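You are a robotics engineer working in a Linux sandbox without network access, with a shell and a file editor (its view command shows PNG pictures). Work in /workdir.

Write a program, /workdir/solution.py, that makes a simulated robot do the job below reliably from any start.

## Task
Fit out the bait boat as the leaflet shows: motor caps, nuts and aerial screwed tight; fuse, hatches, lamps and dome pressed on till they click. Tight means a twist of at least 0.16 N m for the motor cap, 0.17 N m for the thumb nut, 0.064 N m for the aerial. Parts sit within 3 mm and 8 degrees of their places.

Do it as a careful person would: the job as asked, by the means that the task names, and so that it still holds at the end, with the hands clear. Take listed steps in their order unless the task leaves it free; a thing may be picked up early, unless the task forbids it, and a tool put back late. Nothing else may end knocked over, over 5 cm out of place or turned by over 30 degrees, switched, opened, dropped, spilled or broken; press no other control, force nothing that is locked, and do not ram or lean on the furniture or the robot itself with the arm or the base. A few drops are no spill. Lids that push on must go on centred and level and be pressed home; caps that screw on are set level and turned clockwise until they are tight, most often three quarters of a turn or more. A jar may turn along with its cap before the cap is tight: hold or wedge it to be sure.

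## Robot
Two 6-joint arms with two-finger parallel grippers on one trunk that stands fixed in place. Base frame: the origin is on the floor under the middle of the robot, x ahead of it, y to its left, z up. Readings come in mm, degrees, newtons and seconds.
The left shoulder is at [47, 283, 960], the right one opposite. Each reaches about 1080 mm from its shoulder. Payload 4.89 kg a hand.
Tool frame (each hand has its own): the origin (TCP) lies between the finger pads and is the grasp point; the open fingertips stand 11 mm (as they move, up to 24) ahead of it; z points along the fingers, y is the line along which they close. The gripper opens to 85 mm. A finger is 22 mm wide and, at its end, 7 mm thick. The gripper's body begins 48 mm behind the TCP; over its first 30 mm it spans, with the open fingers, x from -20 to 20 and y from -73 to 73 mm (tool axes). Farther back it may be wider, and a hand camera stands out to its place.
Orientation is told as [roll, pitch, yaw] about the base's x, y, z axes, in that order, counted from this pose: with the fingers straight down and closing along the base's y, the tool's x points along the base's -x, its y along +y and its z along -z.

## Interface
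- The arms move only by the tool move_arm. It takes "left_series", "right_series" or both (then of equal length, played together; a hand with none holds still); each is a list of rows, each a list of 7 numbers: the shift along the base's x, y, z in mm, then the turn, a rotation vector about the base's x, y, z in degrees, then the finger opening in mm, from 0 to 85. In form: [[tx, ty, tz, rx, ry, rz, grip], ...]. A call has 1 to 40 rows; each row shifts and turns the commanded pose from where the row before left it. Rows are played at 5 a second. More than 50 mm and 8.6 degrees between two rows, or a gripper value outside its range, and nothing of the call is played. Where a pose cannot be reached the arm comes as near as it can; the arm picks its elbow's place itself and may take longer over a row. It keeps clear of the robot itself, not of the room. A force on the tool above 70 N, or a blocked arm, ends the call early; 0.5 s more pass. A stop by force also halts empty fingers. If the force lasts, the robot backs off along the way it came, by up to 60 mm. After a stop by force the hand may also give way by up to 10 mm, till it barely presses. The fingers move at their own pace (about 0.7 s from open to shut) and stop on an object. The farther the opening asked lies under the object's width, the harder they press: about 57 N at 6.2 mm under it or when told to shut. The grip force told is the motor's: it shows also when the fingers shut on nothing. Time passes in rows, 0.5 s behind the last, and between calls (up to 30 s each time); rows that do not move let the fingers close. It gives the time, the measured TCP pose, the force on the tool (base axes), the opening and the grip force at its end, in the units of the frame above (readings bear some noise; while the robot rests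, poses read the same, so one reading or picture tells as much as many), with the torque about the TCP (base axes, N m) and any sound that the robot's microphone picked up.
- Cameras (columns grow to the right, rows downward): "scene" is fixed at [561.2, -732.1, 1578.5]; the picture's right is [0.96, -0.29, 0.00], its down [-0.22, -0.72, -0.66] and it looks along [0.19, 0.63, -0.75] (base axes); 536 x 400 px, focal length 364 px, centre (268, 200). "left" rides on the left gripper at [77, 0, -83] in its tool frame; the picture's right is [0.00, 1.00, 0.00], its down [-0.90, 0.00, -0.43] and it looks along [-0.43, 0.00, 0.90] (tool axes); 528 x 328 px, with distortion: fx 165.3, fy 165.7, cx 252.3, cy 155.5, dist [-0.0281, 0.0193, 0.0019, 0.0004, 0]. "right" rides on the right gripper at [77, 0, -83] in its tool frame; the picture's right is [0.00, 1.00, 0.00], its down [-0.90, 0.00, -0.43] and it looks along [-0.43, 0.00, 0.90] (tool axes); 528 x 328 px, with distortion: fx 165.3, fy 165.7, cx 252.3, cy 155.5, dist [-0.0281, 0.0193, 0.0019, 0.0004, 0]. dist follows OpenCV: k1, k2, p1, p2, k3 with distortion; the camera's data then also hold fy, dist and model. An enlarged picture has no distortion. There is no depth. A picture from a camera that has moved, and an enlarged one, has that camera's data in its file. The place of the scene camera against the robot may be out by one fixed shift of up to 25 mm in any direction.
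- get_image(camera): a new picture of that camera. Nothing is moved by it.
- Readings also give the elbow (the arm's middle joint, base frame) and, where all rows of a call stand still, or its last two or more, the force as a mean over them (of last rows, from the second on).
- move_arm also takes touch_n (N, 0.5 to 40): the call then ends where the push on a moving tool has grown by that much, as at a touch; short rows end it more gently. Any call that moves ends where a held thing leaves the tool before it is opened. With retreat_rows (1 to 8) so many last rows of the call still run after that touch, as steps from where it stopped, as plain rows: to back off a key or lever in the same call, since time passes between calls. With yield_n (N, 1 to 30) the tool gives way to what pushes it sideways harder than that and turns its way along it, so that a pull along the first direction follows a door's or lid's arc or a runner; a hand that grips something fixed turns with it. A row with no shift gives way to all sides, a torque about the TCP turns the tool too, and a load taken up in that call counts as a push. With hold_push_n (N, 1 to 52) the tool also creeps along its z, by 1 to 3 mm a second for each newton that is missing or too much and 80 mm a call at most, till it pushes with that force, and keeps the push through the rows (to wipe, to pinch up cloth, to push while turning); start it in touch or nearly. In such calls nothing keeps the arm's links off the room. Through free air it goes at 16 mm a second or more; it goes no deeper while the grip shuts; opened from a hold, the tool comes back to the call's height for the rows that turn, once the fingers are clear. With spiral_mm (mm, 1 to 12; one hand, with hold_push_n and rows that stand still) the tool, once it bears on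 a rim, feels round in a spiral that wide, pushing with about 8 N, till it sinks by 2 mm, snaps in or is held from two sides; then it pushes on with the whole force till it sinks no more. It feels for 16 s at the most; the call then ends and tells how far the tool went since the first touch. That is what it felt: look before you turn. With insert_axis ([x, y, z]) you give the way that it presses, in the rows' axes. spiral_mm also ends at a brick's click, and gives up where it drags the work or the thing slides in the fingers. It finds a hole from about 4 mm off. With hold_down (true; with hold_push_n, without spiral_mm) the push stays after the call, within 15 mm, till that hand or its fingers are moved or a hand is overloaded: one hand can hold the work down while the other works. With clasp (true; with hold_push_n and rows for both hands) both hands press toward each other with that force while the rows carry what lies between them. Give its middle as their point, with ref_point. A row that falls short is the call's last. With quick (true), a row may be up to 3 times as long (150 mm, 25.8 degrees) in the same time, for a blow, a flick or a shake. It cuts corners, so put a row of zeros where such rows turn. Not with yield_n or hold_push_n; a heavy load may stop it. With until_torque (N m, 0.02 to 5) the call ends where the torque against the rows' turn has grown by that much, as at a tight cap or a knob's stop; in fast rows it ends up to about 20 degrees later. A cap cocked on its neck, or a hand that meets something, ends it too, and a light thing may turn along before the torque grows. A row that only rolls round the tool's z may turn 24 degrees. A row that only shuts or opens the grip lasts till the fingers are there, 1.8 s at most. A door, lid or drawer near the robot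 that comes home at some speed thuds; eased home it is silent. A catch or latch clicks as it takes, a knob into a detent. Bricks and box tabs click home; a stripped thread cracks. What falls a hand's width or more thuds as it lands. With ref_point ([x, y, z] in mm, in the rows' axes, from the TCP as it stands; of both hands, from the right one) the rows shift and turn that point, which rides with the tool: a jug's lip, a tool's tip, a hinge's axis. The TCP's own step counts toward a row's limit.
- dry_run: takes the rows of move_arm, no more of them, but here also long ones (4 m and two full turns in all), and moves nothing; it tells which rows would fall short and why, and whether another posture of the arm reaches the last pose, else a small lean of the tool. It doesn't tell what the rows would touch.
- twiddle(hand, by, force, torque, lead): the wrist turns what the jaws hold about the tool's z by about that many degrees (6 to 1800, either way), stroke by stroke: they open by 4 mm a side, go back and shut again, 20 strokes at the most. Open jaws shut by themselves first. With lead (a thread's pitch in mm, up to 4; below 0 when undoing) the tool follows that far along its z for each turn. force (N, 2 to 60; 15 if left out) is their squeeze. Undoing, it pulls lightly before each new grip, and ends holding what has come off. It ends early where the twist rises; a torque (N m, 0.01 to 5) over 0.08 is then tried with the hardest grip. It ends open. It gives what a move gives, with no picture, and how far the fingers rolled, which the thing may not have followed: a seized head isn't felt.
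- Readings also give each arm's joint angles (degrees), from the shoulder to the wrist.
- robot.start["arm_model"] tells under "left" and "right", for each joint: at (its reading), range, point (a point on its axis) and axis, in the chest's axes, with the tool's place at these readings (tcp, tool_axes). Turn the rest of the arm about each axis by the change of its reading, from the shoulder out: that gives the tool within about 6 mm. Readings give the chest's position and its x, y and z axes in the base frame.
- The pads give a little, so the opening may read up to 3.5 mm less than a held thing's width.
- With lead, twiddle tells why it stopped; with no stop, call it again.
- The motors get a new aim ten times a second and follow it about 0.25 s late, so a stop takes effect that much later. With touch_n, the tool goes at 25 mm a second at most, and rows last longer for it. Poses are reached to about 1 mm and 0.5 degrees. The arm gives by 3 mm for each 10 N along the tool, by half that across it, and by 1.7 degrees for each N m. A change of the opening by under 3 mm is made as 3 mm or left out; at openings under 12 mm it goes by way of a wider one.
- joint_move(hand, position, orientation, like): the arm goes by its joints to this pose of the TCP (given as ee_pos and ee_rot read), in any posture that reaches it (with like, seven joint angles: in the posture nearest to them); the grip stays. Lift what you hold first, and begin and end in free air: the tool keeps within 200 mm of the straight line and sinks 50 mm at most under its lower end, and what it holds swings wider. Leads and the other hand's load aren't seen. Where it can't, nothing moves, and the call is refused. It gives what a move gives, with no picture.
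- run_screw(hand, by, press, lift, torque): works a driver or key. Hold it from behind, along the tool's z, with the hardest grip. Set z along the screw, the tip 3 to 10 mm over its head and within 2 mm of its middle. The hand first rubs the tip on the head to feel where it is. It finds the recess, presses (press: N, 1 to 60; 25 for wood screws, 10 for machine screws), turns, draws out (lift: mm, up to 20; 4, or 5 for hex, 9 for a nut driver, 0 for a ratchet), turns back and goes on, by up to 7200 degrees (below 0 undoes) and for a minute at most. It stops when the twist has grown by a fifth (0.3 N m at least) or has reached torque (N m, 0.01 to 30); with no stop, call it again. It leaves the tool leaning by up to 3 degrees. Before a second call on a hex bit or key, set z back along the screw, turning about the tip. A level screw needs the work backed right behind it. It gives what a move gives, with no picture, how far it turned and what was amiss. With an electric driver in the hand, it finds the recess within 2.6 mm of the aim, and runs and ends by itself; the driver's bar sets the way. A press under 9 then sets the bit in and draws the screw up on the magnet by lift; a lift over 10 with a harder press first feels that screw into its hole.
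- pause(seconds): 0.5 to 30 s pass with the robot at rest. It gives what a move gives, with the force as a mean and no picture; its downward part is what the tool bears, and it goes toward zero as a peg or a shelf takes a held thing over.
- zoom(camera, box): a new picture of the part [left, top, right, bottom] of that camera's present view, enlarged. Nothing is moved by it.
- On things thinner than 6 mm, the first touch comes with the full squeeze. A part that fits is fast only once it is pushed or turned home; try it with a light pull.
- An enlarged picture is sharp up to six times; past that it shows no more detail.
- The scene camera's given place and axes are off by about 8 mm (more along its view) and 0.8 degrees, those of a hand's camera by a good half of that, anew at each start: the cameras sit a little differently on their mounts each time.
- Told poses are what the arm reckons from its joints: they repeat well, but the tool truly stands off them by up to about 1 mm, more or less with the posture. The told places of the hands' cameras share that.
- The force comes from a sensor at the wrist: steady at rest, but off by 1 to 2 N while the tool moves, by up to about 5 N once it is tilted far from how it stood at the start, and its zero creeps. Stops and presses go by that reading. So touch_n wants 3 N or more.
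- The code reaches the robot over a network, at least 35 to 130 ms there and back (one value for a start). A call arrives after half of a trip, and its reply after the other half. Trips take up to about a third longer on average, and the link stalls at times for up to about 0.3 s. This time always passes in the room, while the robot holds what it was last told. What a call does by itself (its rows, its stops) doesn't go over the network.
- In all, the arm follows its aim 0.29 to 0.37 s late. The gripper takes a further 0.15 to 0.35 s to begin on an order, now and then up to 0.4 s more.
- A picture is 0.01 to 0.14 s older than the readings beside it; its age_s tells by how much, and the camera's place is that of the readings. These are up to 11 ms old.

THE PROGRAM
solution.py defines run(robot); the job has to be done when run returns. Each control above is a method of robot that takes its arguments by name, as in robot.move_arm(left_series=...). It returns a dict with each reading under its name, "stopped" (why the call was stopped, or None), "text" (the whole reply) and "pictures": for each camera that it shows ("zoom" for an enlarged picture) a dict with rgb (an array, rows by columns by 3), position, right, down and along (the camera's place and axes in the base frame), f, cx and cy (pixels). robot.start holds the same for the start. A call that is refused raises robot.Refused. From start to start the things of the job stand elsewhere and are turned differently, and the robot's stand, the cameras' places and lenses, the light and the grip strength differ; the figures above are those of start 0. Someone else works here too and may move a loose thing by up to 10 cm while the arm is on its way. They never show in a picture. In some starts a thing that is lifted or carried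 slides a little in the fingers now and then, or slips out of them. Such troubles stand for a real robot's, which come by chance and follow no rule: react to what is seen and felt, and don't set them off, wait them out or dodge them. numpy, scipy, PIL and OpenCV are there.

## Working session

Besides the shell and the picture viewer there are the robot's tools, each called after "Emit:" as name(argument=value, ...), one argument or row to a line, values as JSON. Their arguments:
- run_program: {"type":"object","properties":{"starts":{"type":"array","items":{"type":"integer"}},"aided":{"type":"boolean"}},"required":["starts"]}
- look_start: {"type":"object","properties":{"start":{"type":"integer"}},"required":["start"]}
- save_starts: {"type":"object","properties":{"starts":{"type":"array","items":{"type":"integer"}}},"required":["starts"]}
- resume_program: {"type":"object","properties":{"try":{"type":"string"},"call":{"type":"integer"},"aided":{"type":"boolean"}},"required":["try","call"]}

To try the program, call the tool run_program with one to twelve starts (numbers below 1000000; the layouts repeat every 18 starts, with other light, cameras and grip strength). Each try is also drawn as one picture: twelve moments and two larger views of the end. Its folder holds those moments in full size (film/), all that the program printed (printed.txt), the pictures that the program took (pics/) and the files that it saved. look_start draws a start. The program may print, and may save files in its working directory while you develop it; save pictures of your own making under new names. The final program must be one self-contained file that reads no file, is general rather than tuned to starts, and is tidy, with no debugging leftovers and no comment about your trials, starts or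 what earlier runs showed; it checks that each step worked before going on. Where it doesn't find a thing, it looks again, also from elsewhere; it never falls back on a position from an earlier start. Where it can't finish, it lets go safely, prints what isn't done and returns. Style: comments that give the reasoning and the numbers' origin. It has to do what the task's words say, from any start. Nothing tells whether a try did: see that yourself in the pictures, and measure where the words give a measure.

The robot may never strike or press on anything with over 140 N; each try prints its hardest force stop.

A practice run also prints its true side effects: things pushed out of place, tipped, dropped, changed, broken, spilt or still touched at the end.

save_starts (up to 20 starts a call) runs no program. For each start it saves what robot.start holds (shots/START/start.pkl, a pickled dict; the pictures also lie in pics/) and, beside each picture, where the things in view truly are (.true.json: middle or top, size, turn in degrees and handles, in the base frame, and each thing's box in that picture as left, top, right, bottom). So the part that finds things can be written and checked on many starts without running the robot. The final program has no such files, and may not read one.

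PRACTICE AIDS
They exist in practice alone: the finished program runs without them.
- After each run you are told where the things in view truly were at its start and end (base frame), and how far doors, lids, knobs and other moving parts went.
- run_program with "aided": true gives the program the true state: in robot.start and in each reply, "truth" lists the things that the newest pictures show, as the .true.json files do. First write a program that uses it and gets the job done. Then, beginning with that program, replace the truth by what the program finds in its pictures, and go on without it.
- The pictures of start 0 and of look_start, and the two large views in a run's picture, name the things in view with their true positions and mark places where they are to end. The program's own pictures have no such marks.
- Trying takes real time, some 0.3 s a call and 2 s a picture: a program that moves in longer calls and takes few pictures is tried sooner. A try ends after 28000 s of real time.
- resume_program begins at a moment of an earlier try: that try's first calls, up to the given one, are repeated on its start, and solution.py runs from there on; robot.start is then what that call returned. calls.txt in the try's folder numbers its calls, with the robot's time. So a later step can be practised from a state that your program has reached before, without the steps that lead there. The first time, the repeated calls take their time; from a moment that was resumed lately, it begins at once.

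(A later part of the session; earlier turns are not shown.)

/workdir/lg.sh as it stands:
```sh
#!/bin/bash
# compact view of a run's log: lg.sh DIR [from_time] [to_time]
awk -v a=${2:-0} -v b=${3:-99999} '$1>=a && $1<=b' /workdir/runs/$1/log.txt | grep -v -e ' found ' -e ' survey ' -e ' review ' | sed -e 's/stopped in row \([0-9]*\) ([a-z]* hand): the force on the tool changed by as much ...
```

```bash
cd /workdir; W=200 ./lg.sh 013_start2 70 | head -150
```

```text
 101.3 seen [601.79 -534.13 745.17] [0.2 1.1 0. ] -0.9 [v014]
 110.3 came down [-0. 0.3 0.19] 53 [1.1 -1.2 0.5] None 
 112.0 gripped 28.8 for 29 [0.9 -1.1 0.5] 
 116.5 load [-1.17 0.41 0.06 0.01 0.17 -0.01] 0.92 [v015][v016]
 116.5 hull [715.41 -24.61 832.58] [-0.55 -0.36 -0.09 0.01 -0.01 -0.01] 0.9 
 120.6 touched [0.43 0.23 3.33] [-0.22 -0.19 -0.15] entry 14.2 [-0.6 -0.9 -1.8] True 
 122.5 pushed 16 [715.4 -190.9 853.7] [0.4 -3.1 4.3] None 
 124.3 eased [715.5 -188.5 857.9] [0. 1.1 5.4] 
 130.4 hull [716. -24.85 832.64] [0.24 0.59 -0.03 0.01 -0.06 -0.19] 0.93 [v017]
 130.4 on seat fuse [0.72 0.2 -0.23] [0.15 -0.27 -0.03] 0.99 
 147.4 touch down left [-0.05 -0.25 -1.02] 0 [-0.3 0.2 0.3] 
 149.2 holding [716.7 112. 856.1] [-7.8 3.4 30.8] 
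 155.3 touch down right [1.04 0.12 -2.16] 0 [-0.1 -1.1 2.6] 
 157.2 pushed 20 [716.4 -208.7 879.2] [-1.8 -1.6 19. ] None 
 159.0 heard: snap 
 159.0 pushed 32 [716.4 -209. 875.5] [-5.1 -1.8 32.6] None 
 160.9 eased [715.9 -209.1 875.7] [0.9 0.1 2. ] 
 169.7 MOVE receiver right cost 0.3 to seat lean 0 0 [692.5 -393.74 756.67] 
 176.0 seen [692.01 -393.23 756.67] [-0.49 0.51 -0. ] -0.0 [v018]
 184.1 came down [-0.02 0.22 0.18] 58 [0.4 0. 0.3] None 
 185.6 gripped 34.1 for 34 [0.5 0.3 0.7] 
 189.1 load [-0.64 0.1 0.71 0.03 -0.52 -0. ] 0.78 [v019][v020]
 189.1 load [0.26 0.48 -0.33 0.25 -3.58 0.18] 0.88 
 189.1 hull [715.78 -24.66 832.83] [-0.18 -0.23 0.16 0.05 -0.14 -0. ] 0.92 
 193.6 touched [0.06 -0.64 0.43] [0.36 0.2 0.26] entry 15.9 [0.4 -0.6 1. ] True 
 197.7 hull [715.84 -24.87 832.84] [0.2 0.06 0.18 -0.02 -0.04 0. ] 0.93 [v021]
 197.7 on seat receiver [-0.29 0.72 0.47] [-0.18 -0. 0.05] 1.0 
 197.7 MOVE bow hatch right cost 0.6 to seat lean 0 0 [878.43 -218.01 753.67] 
 202.5 seen [877.93 -217.55 753.67] [-0.5 0.46 0. ] -0.5 [v022]
 210.8 came down [-0.23 -0.35 0.61] 96 [0.5 0.2 0. ] None 
 212.9 gripped 72.0 for 72 [1. -0.4 2.4] 
 215.6 load [-0.03 0.05 -0.2 0.61 0.15 -0.67] 0.81 [v023][v024]
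 215.6 load [-0.04 0.08 -0.19 0.87 0.13 -0.7 ] 0.79 
 215.6 load [-0.04 0.08 -0.19 0.88 0.13 -0.7 ] 0.79 
 215.6 hull [716.09 -24.96 832.69] [0.1 0.25 0.02 0.15 -0.16 0. ] 0.96 
 220.6 touched [0.21 -0.15 1.03] [0.25 0.2 0.19] entry 21.0 [0.3 0.5 2. ] True 
 222.4 pushed 16 [715.4 -190.7 854.9] [-3. -4.6 15.5] None 
 224.3 eased [715.2 -190.1 856.2] [0.2 0.2 0.9] 
 227.9 hull [716.02 -24.83 832.99] [-0.13 -0.07 0.32 -0.05 -0.07 0.03] 0.97 [v025]
 227.9 on seat bow hatch [0.17 0.09 -0.3 ] [-0.01 1.8 -0.19] 0.86 
 241.3 touch down left [0.02 -0.37 -1.34] 0 [-0.8 -0.1 0.5] 
 243.1 holding [716.5 111.8 856.3] [-8.1 2.8 31.3] 
 249.5 touch down right [-0.6 -0.2 -3.02] 0 [0.8 0.3 2. ] 
 251.3 pushed 20 [715.4 -189.8 882.4] [-1.7 -0.6 19.2] None 
 253.2 heard: snap 
 253.2 pushed 32 [715. -189.9 881.3] [-9.6 -1.5 33.3] None 
 255.0 eased [714.9 -189.5 882.1] [0.2 -0.5 1.9] 
 263.9 MOVE hopper right cost 0.3 to seat lean 0 0 [535.05 -263.59 768.72] 
 271.6 seen [533.5 -262.86 768.72] [-1.55 0.73 -0. ] 1.9 [v026]
 278.6 came down [-0.4 0.86 -0.71] 75.4 [0.4 0.4 0.5] None 
 280.7 gripped 51.6 for 51.4 [0.2 0.3 0.2] 
 288.1 load [0.43 -0.83 0.52 -0.18 0.42 0.02] 0.75 [v027][v028]
 288.1 load [0.43 -0.72 1.14 -0.93 0.73 0.14] 0.74 
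 288.1 load [0.68 -0.45 -0.26 -0.54 0.37 0.04] 0.71 
 288.1 hull [716.28 -24.91 832.66] [0.08 0.25 -0.01 -0.05 -0.02 -0.02] 0.83 
 293.7 touched [0.73 -0.06 2.69] [-0.3 -0.17 0.19] entry 33.9 [-0.1 0.5 0.7] True 
 300.9 spiral [1.03 -5.06 2.69] ['the right tool went since the first touch: [0.4, -5.9, -0.1]', 'stopped in row 6 (right hand): it sank and bears again, or is held from two sides; the commanded pose 
 304.5 load [0.48 -0.83 0.34 -0.17 0.48 0.16] 0.7 [v029][v030]
 304.5 load [0.87 -1.05 1.87 -0.7 1.67 0.38] 0.73 
 304.5 load [0.63 -0.46 -0.06 -0.79 0.48 0.04] 0.67 
 304.5 hull [715.89 -27.93 832.69] [3.02 -0.38 0.02 -0.03 -0.01 0.14] 0.83 
 310.1 touched [-0.07 0.16 2.95] [-0.17 -0.16 -0.19] entry 33.9 [0.2 0.4 0.9] True 
 327.3 spiral [-3.87 -4.24 3.15] ['the right tool went since the first touch: [-3.9, -4.5, 0.2]'] 
 330.9 load [0.63 -0.68 0.62 -0.1 0.92 -0.01] 0.78 [v031][v032]
 330.9 load [0.78 -0.47 0.23 -0.21 0.96 -0. ] 0.72 
 330.9 load [0.79 -0.44 0.2 -0.22 0.96 -0.02] 0.72 
 330.9 hull [713.23 -30.34 832.7 ] [2.41 -2.66 0.03 -0.07 0.13 0.52] 0.85 
 336.4 touched [0.37 0.23 2.85] [-0.25 0.03 0.06] entry 33.9 [0.7 0.4 1.6] True 
 353.8 spiral [2.07 -1.17 2.15] ['the right tool went since the first touch: [1.9, -1.7, -0.2]'] 
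 359.3 hull [715.73 -31.81 832.46] [1.49 2.49 -0.21 -0.01 -0.03 0.23] 0.91 [v033]
 359.3 on seat hopper [0.89 1.49 0.14] [-0.35 0.92 -1.66] 0.82 
 359.3 MOVE white lamp right cost 13.7 to bench lean 0 0 [572.86 -3.56 751.42] 
 366.0 seen [572.61 -3.19 751.42] [-0.25 0.48 -0. ] -0.5 [v034]
 375.1 came down [-0.21 0.28 -0.09] 45.3 [0.5 0.3 0.4] None 
 376.6 gripped 22.1 for 21.3 [0.3 0.3 0.2] 
 381.5 load [0.19 -0.98 0.16 0.01 0.3 -0.01] 0.73 [v035][v036]
 381.5 load [-0.82 -0.97 2.01 -0.02 3.73 0.07] 0.94 
 384.8 set down [0.54 -0.42 -1.45] TOUCH 
 387.1 MOVE white lamp left cost 10.5 to seat lean 45 45 [685.73 213.19 751.42] 
 399.5 seen [687.18 211.99 751.42] [1.67 -1.2 0. ] 0.9 [v037]
 408.6 came down [-0.97 0.21 0.18] 45.3 [-0.2 0.1 -1.7] None 
 410.3 gripped 21.1 for 21.3 [-0.4 0.1 -1.4] 
 414.8 load [-1.35 0.33 -0.57 0.02 0.24 -0.01] 0.85 [v038][v039]
 414.8 hull [714.69 -31.63 833.42] [-0.2 -1.04 0.75 0.07 -0. -0.08] 0.9 
 418.6 heard: snap 
 418.6 touched [-0.18 0.42 0.14] [-0.06 0.25 0.33] entry 9.7 [-1.8 -1.1 -0.3] True 
 420.5 eased [704.7 121.9 860.1] [-1.1 -1.6 1.3] 
```

```bash
cd /workdir; W=200 ./lg.sh 013_start3 70 | head -150
```

```text
 94.8 seen [587.5 17.08 777.85] [-0.07 0.98 -0. ] 0.0 [v014]
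 101.1 came down [-0.63 -0.08 -0.25] 42 [-0.2 0. -0.1] None 
 102.8 gripped 17.6 for 18 [-0.6 0.1 0.3] 
 109.1 load [0.67 0.38 -0.03 -0.28 0.25 0.36] 0.91 [v015][v016]
 109.1 hull [765.57 25.19 832.33] [-0.17 -0.71 -0.02 0.1 -0.11 -0.02] 0.94 
 113.7 touched [0.27 0.48 0.24] [0.16 0.23 -0.2 ] entry 20.0 [0.2 0.1 1.3] True 
 117.7 hull [766.09 25.14 832.34] [0.05 0.52 -0.02 0.02 -0.03 0.01] 0.93 [v017]
 117.7 on seat handle [0.02 0.71 -0.02] [0.04 -0.48 0.1 ] 0.93 
 117.7 MOVE thumb nut right cost 2.2 to seat lean 0 0 [663.29 -204.4 745.86] 
 124.1 seen [662.81 -203.97 745.86] [-0.48 0.42 -0. ] -0.0 [v018]
 133.4 came down [-0.41 -0.43 0.33] 48.4 [-0.4 0.2 -0.8] None 
 135.0 gripped 25.0 for 24.4 [-0.6 -0.3 0. ] 
 139.8 load [0.25 -1.27 0.51 0.01 0.04 -0. ] 0.91 [v019][v020]
 139.8 hull [766.03 25.02 832.58] [0.11 -0.06 0.23 0.11 0.01 -0.06] 0.9 
 143.7 touched [-0.32 0.48 5.34] [0.03 -0.2 -0.08] entry 12.3 [0.2 0. 0.6] True 
 148.1 hull [766.04 25.2 832.02] [-0.18 0. -0.33 0.01 0.06 0.09] 0.91 [v021]
 148.1 on seat thumb nut [-0.03 0.2 -0.19] [0.4 0.13 0. ] 0.92 
 148.1 screw grip right 90 7.3 45.0 
 158.3 came down [0.23 -0.05 -0.14] 48.4 [-0.3 0.2 -0.7] None 
 162.0 stroke 90 24.6 [-1.17 -0.45 -0.84] [-2.1 -3.6 1.7] [-3.6 -2.1 0.4] -0.01 [-0.05 0.05 0.02] [] 
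 167.6 stroke 180 24.6 [0.19 0.26 -0.64] [-3.2 -0.1 1.9] [1.1 0.1 0.7] -0.04 [-0.01 -0.02 -0.02] [] 
 172.5 stroke 270 24.6 [-0.22 0.05 -0.54] [-3.3 -0.9 1.7] [0.6 0.8 3. ] -0.02 [-0.02 0.04 0.01] [] 
 177.6 stroke 360 24.6 [0.12 0.17 -0.84] [-4.2 -2.5 0.3] [0.6 0.1 -0.1] -0.02 [-0.04 -0.06 0.01] [] 
 182.5 stroke 450 24.6 [-0.04 0.06 -1.04] [0.5 -0.2 0.5] [0.7 0. 0.6] 0.0 [-0.05 -0.01 0.01] [] 
 187.8 stroke 540 24.6 [-0.41 0.16 -0.34] [0.1 -0.2 2.6] [0.6 0.3 2.7] -0.02 [0. -0.01 0.01] [] 
 192.9 stroke 630 24.6 [-0.57 0.13 -0.44] [-2.6 -3.6 1.8] [-2.1 -3.5 2.6] -0.03 [-0.02 0.01 0.02] [] 
 198.3 stroke 720 24.6 [-0.16 0.58 -0.74] [0.3 0.1 0.1] [0.6 0.1 1. ] -0.02 [-0.07 -0.03 -0.04] [] 
 203.6 stroke 810 24.6 [-0.32 0.37 -0.84] [-0.2 0.1 0.7] [0.6 -0.5 0.2] -0.03 [0.02 0.02 -0.01] [] 
 209.0 stroke 900 24.2 [-0.38 0.32 -0.94] [0.3 -0.1 0.5] [-3.4 -0.3 0.5] -0.01 [-0.02 -0.05 0. ] [] 
 213.5 stroke 990 24.6 [0.16 0.65 -0.64] [0.7 0. 2.4] [0.9 0. 1.1] -0.02 [-0.01 -0.01 0.01] [] 
 218.7 stroke 1080 24.2 [-0.03 0.35 -0.24] [0.4 0. 2.4] [0.7 0.6 2.9] -0.02 [-0.07 0. 0.01] [] 
 223.6 stroke 1170 24.2 [-0.2 0.39 -0.64] [0.5 0.3 2.5] [0.7 0.3 3.4] -0.01 [-0.01 0.04 0.01] [] 
 228.5 stroke 1260 24.6 [-0.37 0.26 -0.94] [0.3 0.4 0.2] [-0.7 0.2 0.8] -0.03 [-0.06 -0.06 -0.02] [] 
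 233.8 stroke 1350 24.2 [0.1 0.64 -0.74] [1. 0.4 2.7] [0.8 -0.1 0.6] -0.01 [0.03 -0.04 -0.01] [] 
 238.9 stroke 1440 24.2 [-0.28 0.35 -0.54] [0.6 0.1 2.8] [0.2 0. 3.4] -0.01 [0.04 0.03 0.01] [] 
 244.4 stroke 1530 24.2 [-0.3 0.35 -0.44] [0.9 -0.5 2.6] [-2.2 0.3 3.4] -0.01 [0.01 -0.06 0.02] [] 
 249.9 stroke 1620 24.2 [0.02 0.52 -0.84] [0.1 0. 0.7] [0.2 0.4 0.7] -0.01 [-0.07 -0.03 -0.04] [] 
 255.4 stroke 1710 24.2 [0.3 0.78 -0.94] [0.3 0.1 1.1] [0.8 -0.1 0.3] -0.01 [-0.02 -0.02 -0.04] [] 
 260.7 stroke 1800 24.2 [0.32 0.79 -0.54] [-2.8 0.3 1.7] [0.6 0.1 3.6] -0.01 [-0.02 -0.03 0. ] [] 
 265.9 stroke 1890 24.2 [0.06 0.78 -1.24] [0.3 0. 0.4] [0.5 0.8 0.4] -0.02 [-0.13 0. -0.04] [] 
 271.1 stroke 1980 24.2 [-0.49 0.3 -0.64] [0.6 0.4 2.2] [-1.5 0.5 3.4] -0.03 [-0.05 0.04 0. ] [] 
 276.2 stroke 2070 24.2 [-0.44 0.35 -0.64] [0.8 0. 2.5] [-3.6 -1.8 4.4] 0.0 [-0.07 0.1 0.01] [] 
 282.0 stroke 2160 24.2 [-0.28 0.23 -0.84] [0.7 0.3 0.5] [-0.2 0.2 0.3] -0.03 [0.04 -0.01 -0.07] ['stopped in row 4 (right hand): the torque grew by the amount asked; the commanded pose is now the mea
 283.3 at rest [0.05 0.07 -0.05] [-0.5 0.3 -0.3] 
 288.0 regripped [0.16 -0.01 -0.03] [-2.9 -1.4 1.8] 
 289.2 ramp 4 [0.15 -0.18 0. ] 4.0 [] 
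 290.5 ramp 8 [-0.33 0.29 0.1 ] 8.0 [] 
 291.7 ramp 12 [0.01 -0.12 0.26] 12.0 [] 
 293.0 ramp 16 [-0.17 0.18 0.38] 16.0 [] 
 294.2 ramp 20 [0.06 -0.18 0.43] 20.0 [] 
 295.5 ramp 24 [-0.18 0.1 0.55] 24.0 [] 
 296.8 ramp 28 [-0.06 0.14 0.53] 28.0 [] 
 298.0 ramp 32 [0. -0.3 0.47] 32.0 [] 
 299.3 ramp 36 [0.01 0.08 0.41] 36.0 [] 
 300.5 ramp 40 [-0.01 -0.11 0.28] 40.0 [] 
 301.8 ramp 44 [-0.06 0.18 0.16] 44.0 [] 
 303.0 ramp 48 [-0.02 -0.06 0.09] 48.0 [] 
 304.3 ramp 52 [-0.1 0.13 0.12] 52.0 [] 
 305.5 ramp 56 [-0.03 -0.1 0.35] 56.0 [] 
 306.8 ramp 60 [-0.14 -0.33 0.58] 60.0 [] 
 311.3 regripped [-0.2 0.06 0. ] [-0.3 1. 3.8] 
 312.5 ramp 64 [0.07 -0.23 0.51] 4.0 [] 
 313.8 ramp 68 [0.01 -0.08 0.31] 8.0 [] 
 315.1 ramp 72 [-0.16 0.13 0.23] 12.0 [] 
 316.3 ramp 76 [-0.18 0.12 0.11] 16.0 [] 
 317.6 ramp 80 [0.1 -0.12 -0.03] 20.0 [] 
 318.8 ramp 84 [-0.02 -0.18 0.17] 24.0 [] 
 320.1 ramp 88 [0.06 -0.34 0.44] 28.0 [] 
 321.3 ramp 92 [0. -0.4 0.41] 32.0 [] 
 322.6 ramp 96 [-0.16 0.23 0.43] 36.0 [] 
 323.8 ramp 100 [-0.1 -0.04 0.36] 40.0 [] 
 325.1 ramp 104 [-0.06 -0.28 0.18] 44.0 [] 
 326.3 ramp 108 [-0.01 -0.19 0.09] 48.0 [] 
 327.6 ramp 112 [0.01 -0.16 0.05] 52.0 [] 
 328.8 ramp 116 [0.1 -0.08 0.26] 56.0 [] 
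 330.1 ramp 120 [0.02 0.21 0.5 ] 60.0 [] 
 334.8 regripped [0.15 -0.31 0.08] [1.2 3.4 -0.2] 
 336.1 ramp 124 [-0.02 -0.08 0.51] 4.0 [] 
 337.3 ramp 128 [-0.24 0.1 0.39] 8.0 [] 
 338.6 ramp 132 [-0.26 0.27 0.18] 12.0 [] 
 339.8 ramp 136 [-0.03 -0.07 0.19] 16.0 [] 
 341.1 ramp 140 [-0.06 -0.01 0.06] 20.0 [] 
 342.3 ramp 144 [0.04 -0.02 0.08] 24.0 [] 
 343.6 ramp 148 [-0.13 0.19 0.39] 28.0 [] 
 344.8 ramp 152 [-0.1 -0.31 0.54] 32.0 [] 
 346.1 ramp 156 [-0.1 0.25 0.49] 36.0 [] 
 347.3 ramp 160 [-0.1 0.01 0.39] 40.0 [] 
 348.6 ramp 164 [0. -0.23 0.19] 44.0 [] 
 349.9 ramp 168 [0. -0.31 0.09] 48.0 [] 
 351.1 ramp 172 [-0.03 0.03 -0.01] 52.0 [] 
 352.4 ramp 176 [-0.12 -0.13 0.09] 56.0 [] 
 353.6 ramp 180 [-0.08 0.1 0.48] 60.0 [] 
 356.1 TROUBLE thumb nut it doesn't come tight 
 358.7 MOVE thumb nut left cost 1.5 to seat lean 0 0 [766.07 127.17 857.33] 
 370.8 seen [765.91 127.33 857.33] [-0.16 0.16 -0. ] -0.0 [v022]
 376.8 came down [0.49 -0.11 0.16] 48.4 [0.2 0.7 0.1] None 
 378.4 gripped 24.6 for 24.4 [-0.1 0.5 0.3] 
 386.0 hull [765.63 26.84 832.64] [-1.64 -0.4 0.29 0.19 0.04 -0.53] 0.93 [v023]
 386.0 on seat thumb nut [0.1 0.06 -0.17] [0.09 -0.01 0. ] 0.95 
 386.0 screw grip left 90 6.7 44.0 
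 396.3 came down [-0.16 0.3 0.27] 48.4 [0.4 0.6 -0.3] None 
 399.4 stroke 2164 25.0 [0.14 -0.1 -0.33] [-0.4 -0.4 2.6] [0.2 -0.7 0.1] 0.02 [0.01 0.1 -0.07] ['stopped in row 2 (left hand): the torque grew by the amount asked; the commanded pose is now the measur
 413.8 twiddle [766.7 128.8 880.4] [0.1 -0.1 -0.1] [0.01 0.01 -0.03] ['fingers rolled: 0.0', 'strokes: 2', 'stopped: the twist at the wrist rose to the torque asked for'] 
 416.3 MOVE dome left cost 8.9 to seat lean 30 30 [972.02 8.88 750.6 ] 
 419.6 seen [971.94 8.02 750.6 ] [-0.08 -0.86 0. ] 0.0 [v024]
 428.9 came down [-0.31 -0.52 0.04] 61.6 [-0.2 1. 0.4] None 
 431.0 gripped 37.4 for 37.6 [-0.3 0.8 0.5] 
 431.8 held 37.4 [-0.8 0.7 -0.5] 
 431.8 load [-0.85 0.55 -0.36 0. -0.01 -0. ] 0.28 [v025][v026]
 431.8 load [-1.38 0.39 -0.13 -0.05 -1.86 0.05] 0.3 
 431.8 load [-1.6 0.21 1.3 -0.04 -4.4 0. ] 0.24 
 435.0 held 37.4 [-0.8 0.9 -0.6] 
 435.0 load [-0.96 0.63 -0.35 0.01 0. -0.01] 0.27 [v027][v028]
 435.0 load [-1.74 0.37 0.59 -0.02 -0.99 0.02] 0.29 
 435.0 load [-1.78 -0.05 3.7 0. -8.15 -0.02] 0.23 
 438.2 held 37.4 [-1. 0.9 -0.7] 
 438.2 load [-0.96 0.62 -0.32 0.01 0. -0.01] 0.28 [v029][v030]
 438.2 load [-1.9 0.3 0.88 -0.02 -0.82 -0. ] 0.28 
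 438.2 load [-1.83 0. 3.3 -0.03 -8.45 -0.02] 0.26 
 449.5 load [0.3 0.03 0.57 -0.06 0.61 0.04] 0.8 [v031][v032]
 449.5 load [0.79 -0.12 -0.2 -0.11 2.14 0.1 ] 0.87 
 449.5 load [0.79 -0.1 -0.22 -0.1 2.21 0.09] 0.87 
 449.5 hull [765.45 27.34 833.02] [-0.5 -0.19 0.67 0.11 -0.01 0.02] 0.93 
 453.1 touched [-0.03 0.55 6.5 ] [0.01 0.09 -0.03] entry 7.8 [-0.4 -1. 1. ] True 
 468.4 spiral [-3.33 11.05 -0.1 ] ['the left tool went since the first touch: [-2.9, 9.0, 0.0]'] 
 472.1 pushed 16 [690.7 200.3 860.6] [0.9 -3.8 17. ] None 
 473.9 eased [690.5 200.3 860.8] [2.7 -3.1 1.6] 
 477.6 hull [765.02 36.23 832.78] [-8.88 -0.51 0.43 0.15 0.08 0.55] 0.91 [v033]
 477.6 on seat dome [-0.46 0.31 -0.57] [0.09 0.07 -0. ] 1.0 
 488.1 touch down left [0.79 -0.27 -3.95] 0 [-0.1 -0.4 0.2] 
 490.0 pushed 20 [692.1 200.7 876.2] [-1.8 -0.5 20.2] None 
 491.9 heard: snap 
 491.9 pushed 32 [691.7 200.5 875.1] [-4.5 1.3 30.5] None 
 493.7 eased [691.2 200.7 875.3] [2. 0. 2.5] 
```

```bash
cd /workdir; W=200 ./lg.sh 013_start4 70 | head -150
```

```text
 93.1 seen [742.21 -190.63 751.76] [-0.56 -1.48 0. ] 8.6 [v014]
 102.7 came down [-0.7 -0. -0.45] 45.3 [1.1 0.2 1.5] None 
 104.9 gripped 20.8 for 21.3 [1. 0.2 1.8] 
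 111.2 load [0.28 0.56 0.15 0. -0. -0. ] 0.81 [v015][v016]
 111.2 load [0.04 0.5 1.06 -0.04 2.13 0.02] 0.83 
 111.2 load [0.16 0.42 0.89 -0.07 2.2 0.07] 0.83 
 111.2 hull [765.71 125.09 832.64] [-0.08 -0.1 -0.37 -0.08 -0.02 0.15] 0.89 
 115.3 heard: snap 
 115.3 touched [-0.53 0.51 0.6 ] [0.15 -0.19 0.01] entry 9.7 [-1.2 2.5 -1. ] True 
 117.2 eased [686.8 40.5 860.9] [-2.1 2.1 0.7] 
 119.6 MOVE red lamp right cost 10.6 to seat lean 45 45 [639.14 -209.52 751.76] 
 125.5 seen [638.74 -209.27 751.76] [-0.4 0.14 -0. ] -0.4 [v017]
 135.8 came down [-0.29 -0.25 -0.25] 45.3 [-1.1 -1.4 0.3] None 
 137.3 gripped 20.8 for 21.3 [-1.3 -1.3 0.5] 
 142.8 load [1.21 -0.54 0.43 -0.01 -0.26 -0.01] 0.92 [v018][v019]
 142.8 hull [765.65 124.92 833.25] [0.18 -0.07 0.24 -0.1 -0.12 -0.15] 0.93 
 146.9 touched [0.02 0.52 0.96] [-0.29 0.11 0.09] entry 9.7 [-0.3 -0.2 1. ] True 
 148.8 pushed 16 [827.5 36.9 861.4] [-4.9 1.8 15.3] None 
 150.8 eased [827.6 37. 861.8] [-0.2 -0.2 2.5] 
 155.2 hull [765.56 124.73 833.32] [0.19 -0.09 0.31 -0.04 -0.07 0.02] 0.86 [v020]
 155.2 on seat red lamp [0.63 -0.38 0.09] [-0.11 0.04 -0. ] 0.97 
 166.7 touch down right [0.15 0.54 -0.86] 8 [-0.2 -0.4 1.2] 
 168.6 pushed 20 [837.4 26. 885.3] [-1. -1.1 19. ] None 
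 170.5 heard: snap 
 170.5 pushed 32 [838.3 25.4 884.2] [-5.5 -3.5 31.8] None 
 172.4 eased [836.2 25.2 885.2] [-0.3 -1. 2.8] 
 173.3 MOVE aerial left cost 5.1 to seat lean 15 15 [664.79 -345.07 817.51] 
 184.6 seen [665.81 -345.95 817.51] [1.02 -0.88 -0. ] -0.0 [v021]
 191.4 came down [0.32 -0.08 0.82] 31.8 [0.1 0.9 -0.2] None 
 192.9 gripped 8.4 for 7.8 [-0.2 0.8 0.1] 
 198.1 load [0. 0.08 0.21 0.45 0.18 -0.12] 0.86 [v022][v023]
 198.1 hull [765.1 124.88 833.32] [-0.15 -0.46 0.31 0.17 -0.04 0.22] 0.92 
 201.9 touched [0.3 0.17 6.27] [0.49 -0.29 0.25] entry 9.6 [-0.4 0.9 -0.6] True 
 219.8 spiral [0.4 11.87 0.17] ['the left tool went since the first touch: [0.2, 10.6, -0.2]'] 
 226.7 hull [763.49 135.32 833.35] [-10.44 -1.57 0.34 -0.02 0.05 -0.48] 0.92 [v024]
 226.7 on seat aerial [-0.25 -0.07 -0.74] [0.47 -0.47 0. ] 0.91 
 226.7 screw grip left 165 3.6 90.0 
 235.3 came down [0.23 -0.01 -0.16] 31.8 [0.3 0.3 0.2] None 
 240.8 stroke 130 8.4 [-0.47 -0.01 -0.56] [-0.1 0.1 -0.2] [-0.4 -0.4 -0.6] -0.01 [-0.04 0.06 -0.01] ['stopped in row 8 (left hand): the torque grew by the amount asked; the commanded pose is now the m
 242.1 at rest [-0.04 0.05 0. ] [0.2 0.2 -0.3] 
 247.2 regripped [0.03 0.07 -0.02] [-1.5 2.4 0.3] 
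 248.5 ramp 4 [-0.05 0.05 0.01] 4.0 [] 
 249.8 ramp 8 [-0.05 -0.02 0.01] 8.0 [] 
 251.1 ramp 12 [0.03 0. -0.02] 12.0 [] 
 252.4 ramp 16 [-0.04 -0.03 0. ] 16.0 [] 
 253.8 ramp 20 [-0.01 0. 0. ] 20.0 [] 
 255.1 ramp 24 [-0.03 0. 0. ] 24.0 [] 
 256.4 ramp 28 [-0.04 0.06 0. ] 28.0 [] 
 257.7 ramp 32 [-0.08 0.06 0.01] 32.0 [] 
 259.0 ramp 36 [0.02 0.04 0.01] 36.0 [] 
 260.3 ramp 40 [-0.08 -0.04 0. ] 40.0 [] 
 261.7 ramp 44 [-0.01 0.02 0. ] 44.0 [] 
 263.0 ramp 48 [0.04 0. 0.01] 48.0 [] 
 264.3 ramp 52 [-0.08 0.04 0. ] 52.0 [] 
 265.6 ramp 56 [0. 0.01 0. ] 56.0 [] 
 266.9 ramp 60 [-0.01 -0.06 0.01] 60.0 [] 
 271.2 regripped [0.01 0.02 0. ] [-0.1 0. 2.5] 
 272.6 ramp 64 [-0.06 0. 0. ] 4.0 [] 
 273.9 ramp 68 [-0.04 0. 0. ] 8.0 [] 
 275.2 ramp 72 [0.03 -0.06 0. ] 12.0 [] 
 276.5 ramp 76 [-0.1 0.02 0. ] 16.0 [] 
 277.8 ramp 80 [-0.02 0.02 0. ] 20.0 [] 
 279.1 ramp 84 [0.03 0.03 0.01] 24.0 [] 
 280.5 ramp 88 [-0.05 0.02 0. ] 28.0 [] 
 281.8 ramp 92 [-0.01 0. 0. ] 32.0 [] 
 283.1 ramp 96 [-0.04 0.02 0.01] 36.0 [] 
 284.4 ramp 100 [0.02 0.05 0. ] 40.0 [] 
 285.8 ramp 104 [-0.03 0.06 0. ] 44.0 [] 
 287.1 ramp 108 [-0.07 0.04 0. ] 48.0 [] 
 288.4 ramp 112 [-0.05 -0.02 0. ] 52.0 [] 
 289.7 ramp 116 [0.02 0. 0. ] 56.0 [] 
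 291.0 ramp 120 [0.01 -0.06 0.01] 60.0 [] 
 295.1 regripped [-0.04 0.06 -0.01] [0.3 0.4 2.4] 
 296.4 ramp 124 [-0.04 -0.02 0.01] 4.0 [] 
 297.7 ramp 128 [-0.03 0. 0. ] 8.0 [] 
 299.0 ramp 132 [-0.06 0. 0.01] 12.0 [] 
 300.3 ramp 136 [-0.05 0.04 0. ] 16.0 [] 
 301.7 ramp 140 [-0.02 0.03 0. ] 20.0 [] 
 303.0 ramp 144 [-0.11 -0.05 0.01] 24.0 [] 
 304.3 ramp 148 [-0.04 0.01 -0.01] 28.0 [] 
 305.6 ramp 152 [-0.05 0.02 0.01] 32.0 [] 
 306.9 ramp 156 [-0.02 0.08 0. ] 36.0 [] 
 308.2 ramp 160 [-0.11 0.02 0.01] 40.0 [] 
 309.6 ramp 164 [-0.02 0.06 0. ] 44.0 [] 
 310.9 ramp 168 [-0.03 -0.02 0. ] 48.0 [] 
 312.2 ramp 172 [-0.11 0.01 -0.01] 52.0 [] 
 313.5 ramp 176 [-0.06 -0.04 -0.01] 56.0 [] 
 314.8 ramp 180 [0. 0.03 0.01] 60.0 [] 
 317.3 TROUBLE aerial it doesn't come tight 
 319.5 MOVE aerial left cost 0.4 to seat lean 0 0 [838.26 302.93 893.98] 
 322.3 seen [839.04 301.54 893.98] [0.78 -1.39 -0. ] 0.0 [v025]
 329.1 came down [-0.55 0.58 0.24] 31.8 [0.2 0.5 0.6] None 
 330.7 gripped 8.4 for 7.8 [-0.6 0.6 0.1] 
 339.0 hull [763.93 135.61 832.98] [-0.29 0.43 -0.03 0. 0.06 -0.22] 0.92 [v026]
 339.0 on seat aerial [0.34 0.44 -0.54] [-0.44 0.19 0. ] 0.87 
 339.0 screw grip left 165 3.6 90.0 
 348.4 came down [-0.11 0.39 -0.33] 31.8 [0.1 0.2 -0.1] None 
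 353.9 stroke 295 8.4 [-0.31 0.69 -0.83] [2.3 2.1 0.1] [-2.5 3.1 0.1] 0.0 [-0.08 -0.01 0.01] [] 
 360.9 stroke 460 8.4 [-0.16 0.88 0.07] [-0.5 0.5 2.5] [3.3 1.4 2.5] 0.01 [0. 0. 0.] [] 
 369.0 stroke 625 8.4 [-0.39 0.64 -0.33] [-0.2 0.2 2.1] [0.4 0.5 0. ] 0.0 [-0.08 0.02 0.01] [] 
 374.4 stroke 641 8.4 [-0.43 0.49 0.47] [0. 0.4 2.1] [0.6 0.1 0.3] -0.02 [-0.12 0.02 0. ] ['stopped in row 3 (left hand): the torque grew by the amount asked; the commanded pose is now the measured on
 383.2 twiddle [839.3 303.7 907.5] [-0.1 0.4 -0.2] [-0.07 -0.01 -0.02] ['fingers rolled: 60.0', 'strokes: 1'] 
 388.9 stroke 806 8.4 [-0.19 0.38 -0.13] [0.5 2.7 -0.3] [-2.6 2.4 -0.3] 0.0 [-0.03 -0.03 0. ] [] 
 394.4 stroke 846 8.4 [0.17 -0.06 -0.03] [-0.3 0.5 2.3] [0.2 0.1 0.4] -0.01 [-0.04 -0.01 0. ] ['stopped in row 4 (left hand): the torque grew by the amount asked; the commanded pose is now the measure
 409.6 twiddle [839.4 303.5 908. ] [0. 0.5 -0.1] [-0.08 0. -0.02] ['fingers rolled: 1.0', 'strokes: 2', 'stopped: the twist at the wrist rose to the torque asked for'] 
 412.3 MOVE dome left cost 4.2 to seat lean 15 15 [992.13 385.76 751.26] 
 416.2 seen [992.35 385.83 751.26] [0.22 0.07 0. ] -0.0 [v027]
 425.3 came down [-0.63 -0.52 0.1 ] 61.6 [-0.2 0.9 -0.2] None 
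 426.8 gripped 37.5 for 37.6 [-0.1 0.6 -0.2] 
 427.8 held 37.5 [-0.2 0.2 -1. ] 
 427.8 load [-0.66 -0.15 -0.24 0.01 0.17 -0. ] 0.79 [v028][v029]
 427.8 load [-0.81 -0.15 0.63 0.07 3.93 -0.03] 0.91 
 430.9 held 37.5 [-0.1 0.3 -1.1] 
 430.9 load [-0.63 -0.13 -0.24 0. 0.17 -0. ] 0.8 [v030][v031]
 430.9 load [-0.75 -0.12 0.57 0.06 3.98 -0.01] 0.91 
 434.1 held 37.5 [0. 0.3 -1.2] 
 434.1 load [-0.62 -0.13 -0.24 0. 0.17 -0.01] 0.79 [v032][v033]
 434.1 load [-0.77 -0.12 0.61 0.06 3.95 -0.01] 0.92 
 443.3 load [0.04 0.32 -0.51 0.01 0.08 0. ] 0.81 [v034][v035]
 443.3 load [0.09 0.3 -0.03 0.09 4.04 -0.02] 0.9 
 443.3 hull [763.7 136.11 833.71] [-0.5 -0.23 0.7 0.16 0.08 -0.17] 0.94 
 447.3 touched [-0.01 0.69 1.15] [-0.02 -0.22 -0.26] entry 7.8 [-0.2 0.4 0.7] True 
 449.2 pushed 18 [692.2 302.2 861.1] [-3.7 0.2 20. ] None 
 451.1 heard: snap 
 451.1 pushed 34 [691.8 302.3 858.3] [-7. -2.2 31.2] None 
 453.1 eased [691.8 302.3 858.2] [-0.1 0.4 0.1] 
```

```bash
cd /workdir; cat src/c_things.py; ls runs/013_start2 | head -20; grep -n -i hopper runs/013_start2/printed.txt | head
```

```text
# ----------------------------------------------------------------------------------------------
# The kit.  Sizes were measured by laying these outlines over close pictures.  A part's frame has
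# z up when it is fitted; the hull's lies on the deck over the hopper well, x to the bow, y to port.
# ----------------------------------------------------------------------------------------------
UPRIGHT, ON_END, ON_SIDE, UPSIDE_DOWN = np.eye(4), ry(90), rx(90), rx(180)
ANY_FACE = (UPRIGHT, ON_SIDE, ON_END, UPSIDE_DOWN)
ANY_END = (UPRIGHT, ON_END, UPSIDE_DOWN)


class Kind:
    """A kind of thing.

    rests:   the ways in which it can lie on a level top, the way it is laid out first
    pinches: (axis, middle, size) of each box whose faces across that axis the pads can take
    floor:   the lowest level, in its frame, that the pads may reach when it is fitted
    clicks, tight: whether it is pressed on, or the twist (N m) to which it is screwed
    proud:   how far over its home it rests before that; lead: its thread's pitch
    """

    def __init__(self, name, colour, solids, count=1, rests=(UPRIGHT,), pinches=(), floor=0.0,
                 is_round=False, clicks=False, tight=None, proud=0.0, lead=0.0):
        self.name, self.colour, self.solids, self.count = name, colour, solids, count
        self.rests, self.pinches, self.floor = rests, pinches, floor
        self.is_round, self.clicks, self.tight, self.proud, self.lead = is_round, clicks, tight, proud, lead
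        self.points = np.vstack([solid.points for solid in solids])
        self.size = np.ptp(self.points, axis=0)
        self.middle = self.points.min(0) + self.size / 2
        self.top = np.array([self.size[0] / 2 if solids[0].hollow else 0, 0, self.points[:, 2].max()])  # to press on
        self.skin = skin(solids, max(6.0, self.size.max() / 25))
        self.spins = np.array([rz(a) for a in range(0, 360, 15 if is_round else 180)])  # all look alike

    def resting(self, rest, at, level, turn=0.0):
        """Its pose when it lies in that way on that level, with its middle over the point at."""
        T = rz(turn) @ rest
        return shifted(T, [*(at[:2] - apply(T, self.middle)[:2]), level - apply(T, self.points)[:, 2].min()])

    def turns(self, rest):
        """The turns about the vertical that look different when it lies in that way."""
        upright = abs(rest[2, 2]) > 0.9
        if upright and self.is_round:
            return [0]
        step = np.clip(700 / self.size.max(), 4, 18)  # its ends move by 6 mm
        return np.arange(0, 180 if upright else 360, step)


class Thing:
    def __init__(self, kind, where):
        self.kind, self.pose = kind, where
        self.seat = None  # its pose on the hull, once it is there
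        self.fast = False  # whether it has clicked there, or is screwed tight
        self.turned = 0.0  # how far it has been screwed since it was set on

    @property
    def middle(self):
        return apply(self.pose, self.kind.middle)


def flats(size, axes):
    return [("xyz".index(axis), (0, 0, size[2] / 2), size) for axis in axes]


def waist(diameter, low, high):
    """A cylinder touches the pads along a line; a strip of 6 mm stands for it."""
    return [(1, (0, 0, (low + high) / 2), (6, diameter, high - low))]


def ring(outer, inner, z, colour, ground, at=(0, 0)):
    return [lathe([(outer, z)], colour, at), lathe([(inner, z + 0.01)], ground, at)]


def lid(length, width, height, colour, rounding):
    """A rounded box with the crease round its top, which is easily taken for the outline if left out."""
    inset = 0.29 * rounding
    return [block(length, width, 0, height, colour, rounding=rounding),
            block(length - 2 * inset, width - 2 * inset, height - inset, height - inset, colour)]


def moved(T, solid):
    return Solid(apply(T, solid.points), solid.colour, solid.outline)


def lamp(colour):
    solids = [lathe([(10.75, 0), (10.75, 10.8)], "black"),
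              lathe([(10.6, 10.8), (10.6, 22.2), (9.1, 26.3), (5.6, 27.8)], colour)]
    return Kind(colour + " lamp", colour, solids, 1, (ON_END, UPRIGHT), waist(21.3, 0, 22), 2.5,
                is_round=True, clicks=True, proud=1.5)


def handle_end(side):
    return [block(56, 24, 0, 8, "black", at=(86 * side, 0)), lathe([(3.6, 8.01)], None, (102 * side, 0)),
            lathe([(4.7, 8), (4.7, 53)], "black", (65 * side, 0)),
            Solid([(side * (x + dx), y, z + dz) for x, z in ((65, 52), (40, 66)) for y in (-4, 4)
                   for dx, dz in ((3, 3.6), (-3, -3.6))], "black", outline=False)]


MOTOR = Kind("motor", "yellow",
             [lathe([(14, 0), (14, 14)]), lathe([(14, 14), (14, 40)], "yellow"),
              lathe([(14, 40), (14, 49)], outline=False), lathe([(14, 49), (14, 54), (13, 55)], "black"),
              lathe([(4, 55.1)], "brass")],
             2, ANY_END, waist(28, 0, 54), 43, is_round=True)
CAP = Kind("motor cap", "black",
           [lathe([(21.8, 0), (22.6, 3), (22.6, 25.5), (21.2, 29)], "black"), lathe([(21.1, 29.01)], "black")],
           2, ANY_END, waist(45.3, 0, 27), 8, is_round=True, tight=0.16, proud=4, lead=2.5)
BATTERY = Kind("battery", "blue", [block(85, 34, 0, 52, "blue", rounding=2.8), block(60, 18, 52.1, 52.1, "white")],
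               2, ANY_FACE, flats((85, 34, 52), "yz"), 39)
HATCH = Kind("battery hatch", "black", lid(106.2, 54.3, 25, "black", 2.4),
             2, ANY_FACE, flats((106, 54, 25), "yz"), 5, clicks=True, proud=1.3)
FUSE = Kind("fuse", "orange", [block(9, 29, 0, 19.5, "orange", rounding=0.7),
                               *(block(2, 8, -11.8, 0, at=(0, y)) for y in (-6.8, 6.8))],
            1, (ON_END, ON_SIDE, UPSIDE_DOWN), flats((9, 29, 19.5), "xy"), 4, clicks=True, proud=3.2)
RECEIVER = Kind("receiver", "grey", [block(26, 34, 0, 32, "grey", rounding=1)],
                1, ANY_FACE, flats((26, 34, 32), "xyz"), 19)
BOW_HATCH = Kind("bow hatch", "olive", lid(72.1, 56, 26, "olive", 2.3),
                 1, ANY_FACE, flats((72, 56, 26), "xyz"), 5, clicks=True, proud=2)
HOPPER = Kind("hopper", "grey",
              [Solid([*block(96, 51.4, 50, 56, rounding=2).points, *block(92, 47, 0, 6, rounding=2).points],
                     "grey", hollow=True), block(92, 49, 56.1, 56.1)],
              1, ANY_FACE, flats((96, 51.4, 56), "yz"), 38)
HANDLE = Kind("handle", "black", [*handle_end(1), *handle_end(-1),
                                  moved(pose((0, 0, 66), (0, 90, 0)), lathe([(9, -40), (9, 40)], "black"))],
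              1, (UPRIGHT, rx(87)), [(1, (0, 0, 66), (80, 18, 6))], 54)
NUT = Kind("thumb nut", "brass", [lathe([(12.2, 0), (12.2, 11)], "brass"), lathe([(3.4, 11.01)])],
           2, (UPRIGHT, ON_END), waist(24.4, 0, 11), 2.5, is_round=True, tight=0.17, proud=5.7, lead=1)
LAMPS = {colour: lamp(colour) for colour in ("white", "green", "red")}
AERIAL = Kind("aerial", "black",
              [lathe([(8.5, 0), (8.5, 12)], "brass"), lathe([(9, 12), (9, 25), (3.9, 29)], "black"),
               lathe([(3.9, 29), (3.9, 112)], "black"), lathe([(4.3, 112), (4.3, 121)], "black")],
              1, (UPRIGHT, ry(92.5)), waist(7.8, 30, 112), 50, is_round=True, tight=0.064, proud=3.5, lead=1)
DOME = Kind("dome", "cream", [lathe([(19.1, 0), (19.1, 8.3), (18.5, 13), (14.2, 18.5), (8, 20.5)], "cream")],
            1, ANY_END, waist(37.6, 0, 8.3), 1.5, is_round=True, clicks=True, proud=2.5)
BLOCK = Kind("block", "pine", [block(90, 50, 0, 16, "pine", rounding=0.5)])
# Large things first: once found, they can't be taken for smaller ones of the same colour.
KIT = [HANDLE, HATCH, HOPPER, BATTERY, BLOCK, AERIAL, BOW_HATCH, CAP, DOME, MOTOR, RECEIVER, FUSE,
       *LAMPS.values(), NUT]

DECK_HEIGHT = 92.0
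DECK_EDGE = [(x, y * side) for side in (1, -1) for x, y in
             [(-190, 95), (-187, 102), (-180, 105), (125, 105), (175, 85.7), (215, 51.8), (241, 7)]]
LAMP_POSTS = {"white": (-168, 0), "green": (100, -74), "red": (100, 74)}


def hull_body():
    body = [(x * wide, y * wide ** 2, z) for x, y in DECK_EDGE for wide, z in ((1, -0.1), (1.006, -40), (0.95, -85))]
    shaft = lathe([(13.4, 0), (13.4, 21)], outline=False)
    return [Solid(body, "olive", outline=False), Solid([(x, y, 0) for x, y in DECK_EDGE], "olive"),
            *(moved(pose((-185, y, -58), (0, -90, 0)), shaft) for y in (-50, 50))]


def deck_fittings():
    solids = [block(98, 54, 0.01, 0.01), block(27.5, 35.6, 0.01, 0.01, at=(152.1, 0)),  # wells: hopper, receiver
              block(65, 49, 0, 3.9, at=(165, 0), hollow=True),  # the bow hatch's coaming
              lathe([(8.9, 0), (8.9, 6.8), (8, 7.8)], "black", (-165, -74)),  # posts: dome, aerial
              lathe([(2.8, 0), (2.8, 8.6), (2, 9.6)], "brass", (-168, 74))]
    for colour, at in LAMP_POSTS.items():
        solids += ring(14.6, 11.3, 0.01, colour, "olive", at) + [lathe([(6, 0), (6, 8.2), (4.8, 9.7)], None, at)]
    for side in (1, -1):
        solids += [lathe([(10.65, 0), (10.65, 11), (10, 12)], "black", (102 * side, 0)),  # the handle's boss and stud
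                   lathe([(2.9, 12), (2.9, 30.5), (1.9, 32)], None, (102 * side, 0)),
                   lathe([(18.55, 0), (18.55, 8.1), (17.5, 9.1)], "black", (-110, 66 * side)),  # a motor's neck
                   block(99, 47, 0, 3.8, "black", (0, 73 * side)),  # a battery's coaming
                   block(4.4, 32, 0.01, 0.01, "orange", (184 + 3.9 * side, 0))]  # the fuse's holder
    return solids


DECK_FITTINGS = deck_fittings()
HULL = Kind("hull", "olive", hull_body() + DECK_FITTINGS)
# The leaflet is an A3 sheet on a stand that leans back by 30 degrees; its origin is under its front edge.
LEAFLET = Kind("leaflet", "white",
               [Solid([(x, y, z) for y in (-212, 212) for x, z in ((0, 0), (151, 262))], "white"),
                Solid([(x, y, z) for y in (-214, 214) for x, z in ((1, 0), (152, 262), (240, 0))], outline=False)])

# The leaflet's steps in their order: each part and where its origin ends, in the hull's frame.
STEPS = [(MOTOR, (-110, 66, -30.5)), (MOTOR, (-110, -66, -30.5)), (CAP, (-110, 66, 0.3)), (CAP, (-110, -66, 0.3)),
         (BATTERY, (0, 73, -32)), (BATTERY, (0, -73, -32)), (HATCH, (0, 73, 0)), (HATCH, (0, -73, 0)),
         (FUSE, (184, 0, 1.5)), (RECEIVER, (152.1, 0, -12)), (BOW_HATCH, (165, 0, 0)), (HOPPER, (0, 0, -34)),
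         (HANDLE, (0, 0, 12)), (NUT, (-102, 0, 19.7)), (NUT, (102, 0, 19.7)),
         *((LAMPS[colour], (*at, 0)) for colour, at in LAMP_POSTS.items()),
         (AERIAL, (-168, 74, 0)), (DOME, (-165, -74, 0))]


# ----------------------------------------------------------------------------------------------
# The gripper, in the tool's frame.
# ----------------------------------------------------------------------------------------------
CAMERA_IN_TOOL = pose((77, 0, -84)) @ ry(-25.45) @ rz(90)  # as told; the true mount is measured


@functools.lru_cache(None)
def fingers_as_seen(opening):
    """The pads as they look, a little shorter and rounder than they feel, and what is behind them."""
    tip, inner, r = fingertip(opening) - 1.65, opening / 2, 4.86
    edge = [(s * (10.94 - r + r * np.cos(a)), tip - r + r * np.sin(a))
            for s in (-1, 1) for a in np.radians([0, 22, 45, 68, 90])] + [(-10.94, tip - 37.4), (10.94, tip - 37.4)]
    solids = []
    for s in (-1, 1):
        solids += [Solid([(x, s * (inner + y), z) for x, z in edge for y in (0, 6.6)]),
                   Solid([(10.95, s * (inner + y), tip - z) for y in (1.5, 6.6) for z in (r, 37.4)]),
                   block(18, 7, tip - 42, tip - 5, at=(0, s * (inner + 10)), outline=False)]
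    return solids + links(opening)


def links(opening):
    """The knuckles and the links from them to the palm."""
    tip, inner = fingertip(opening), opening / 2
    inside = [(13, -77), (6, -70), (inner + 3, tip - 42), (inner + 15, tip - 42)]
    outside = [(inner + 10, tip - 41), (inner + 32, tip - 41), (inner + 32, tip - 55), (69, -64), (69, -90), (30, -90)]
    return [Solid([(x, s * y, z) for x in (-half, half) for y, z in shape], outline=False)
            for s in (-1, 1) for half, shape in ((19.5, inside), (14.5, outside))]


@functools.lru_cache(None)
def hand_points(opening):
    """Points on the fingers, close together, and on the rest of the hand, for finding what it would meet."""
    tip, inner = fingertip(opening), opening / 2
    fingers = [solid for s in (-1, 1) for solid in (block(22, 7, tip - 38, tip, at=(0, s * (inner + 3.5))),
                                                    block(18, 7, tip - 42, tip - 5, at=(0, s * (inner + 10))))]
    rest = [block(40, 70, -95, -63), lathe([(38, -92), (40, -170)], sides=16),
            block(35, 26, -116, -83, at=(81.5, 0)), block(40, 26, -130, -110, at=(50, 0)),  # camera and bracket
            block(22, 26, -120, -83, at=(-44, 0))]
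    close, coarse = skin(fingers + links(opening), 7), skin(rest + links(opening), 11)
    return close[close[:, 2] > tip - 52], coarse[coarse[:, 2] < tip - 56]
calls.txt
film
film.png
log.txt
pics
printed.txt
solution.py
v001.pkl
v002.pkl
v003.pkl
v004.pkl
v005.pkl
v006.pkl
v007.pkl
v008.pkl
v009.pkl
v010.pkl
v011.pkl
v012.pkl
v013.pkl
```

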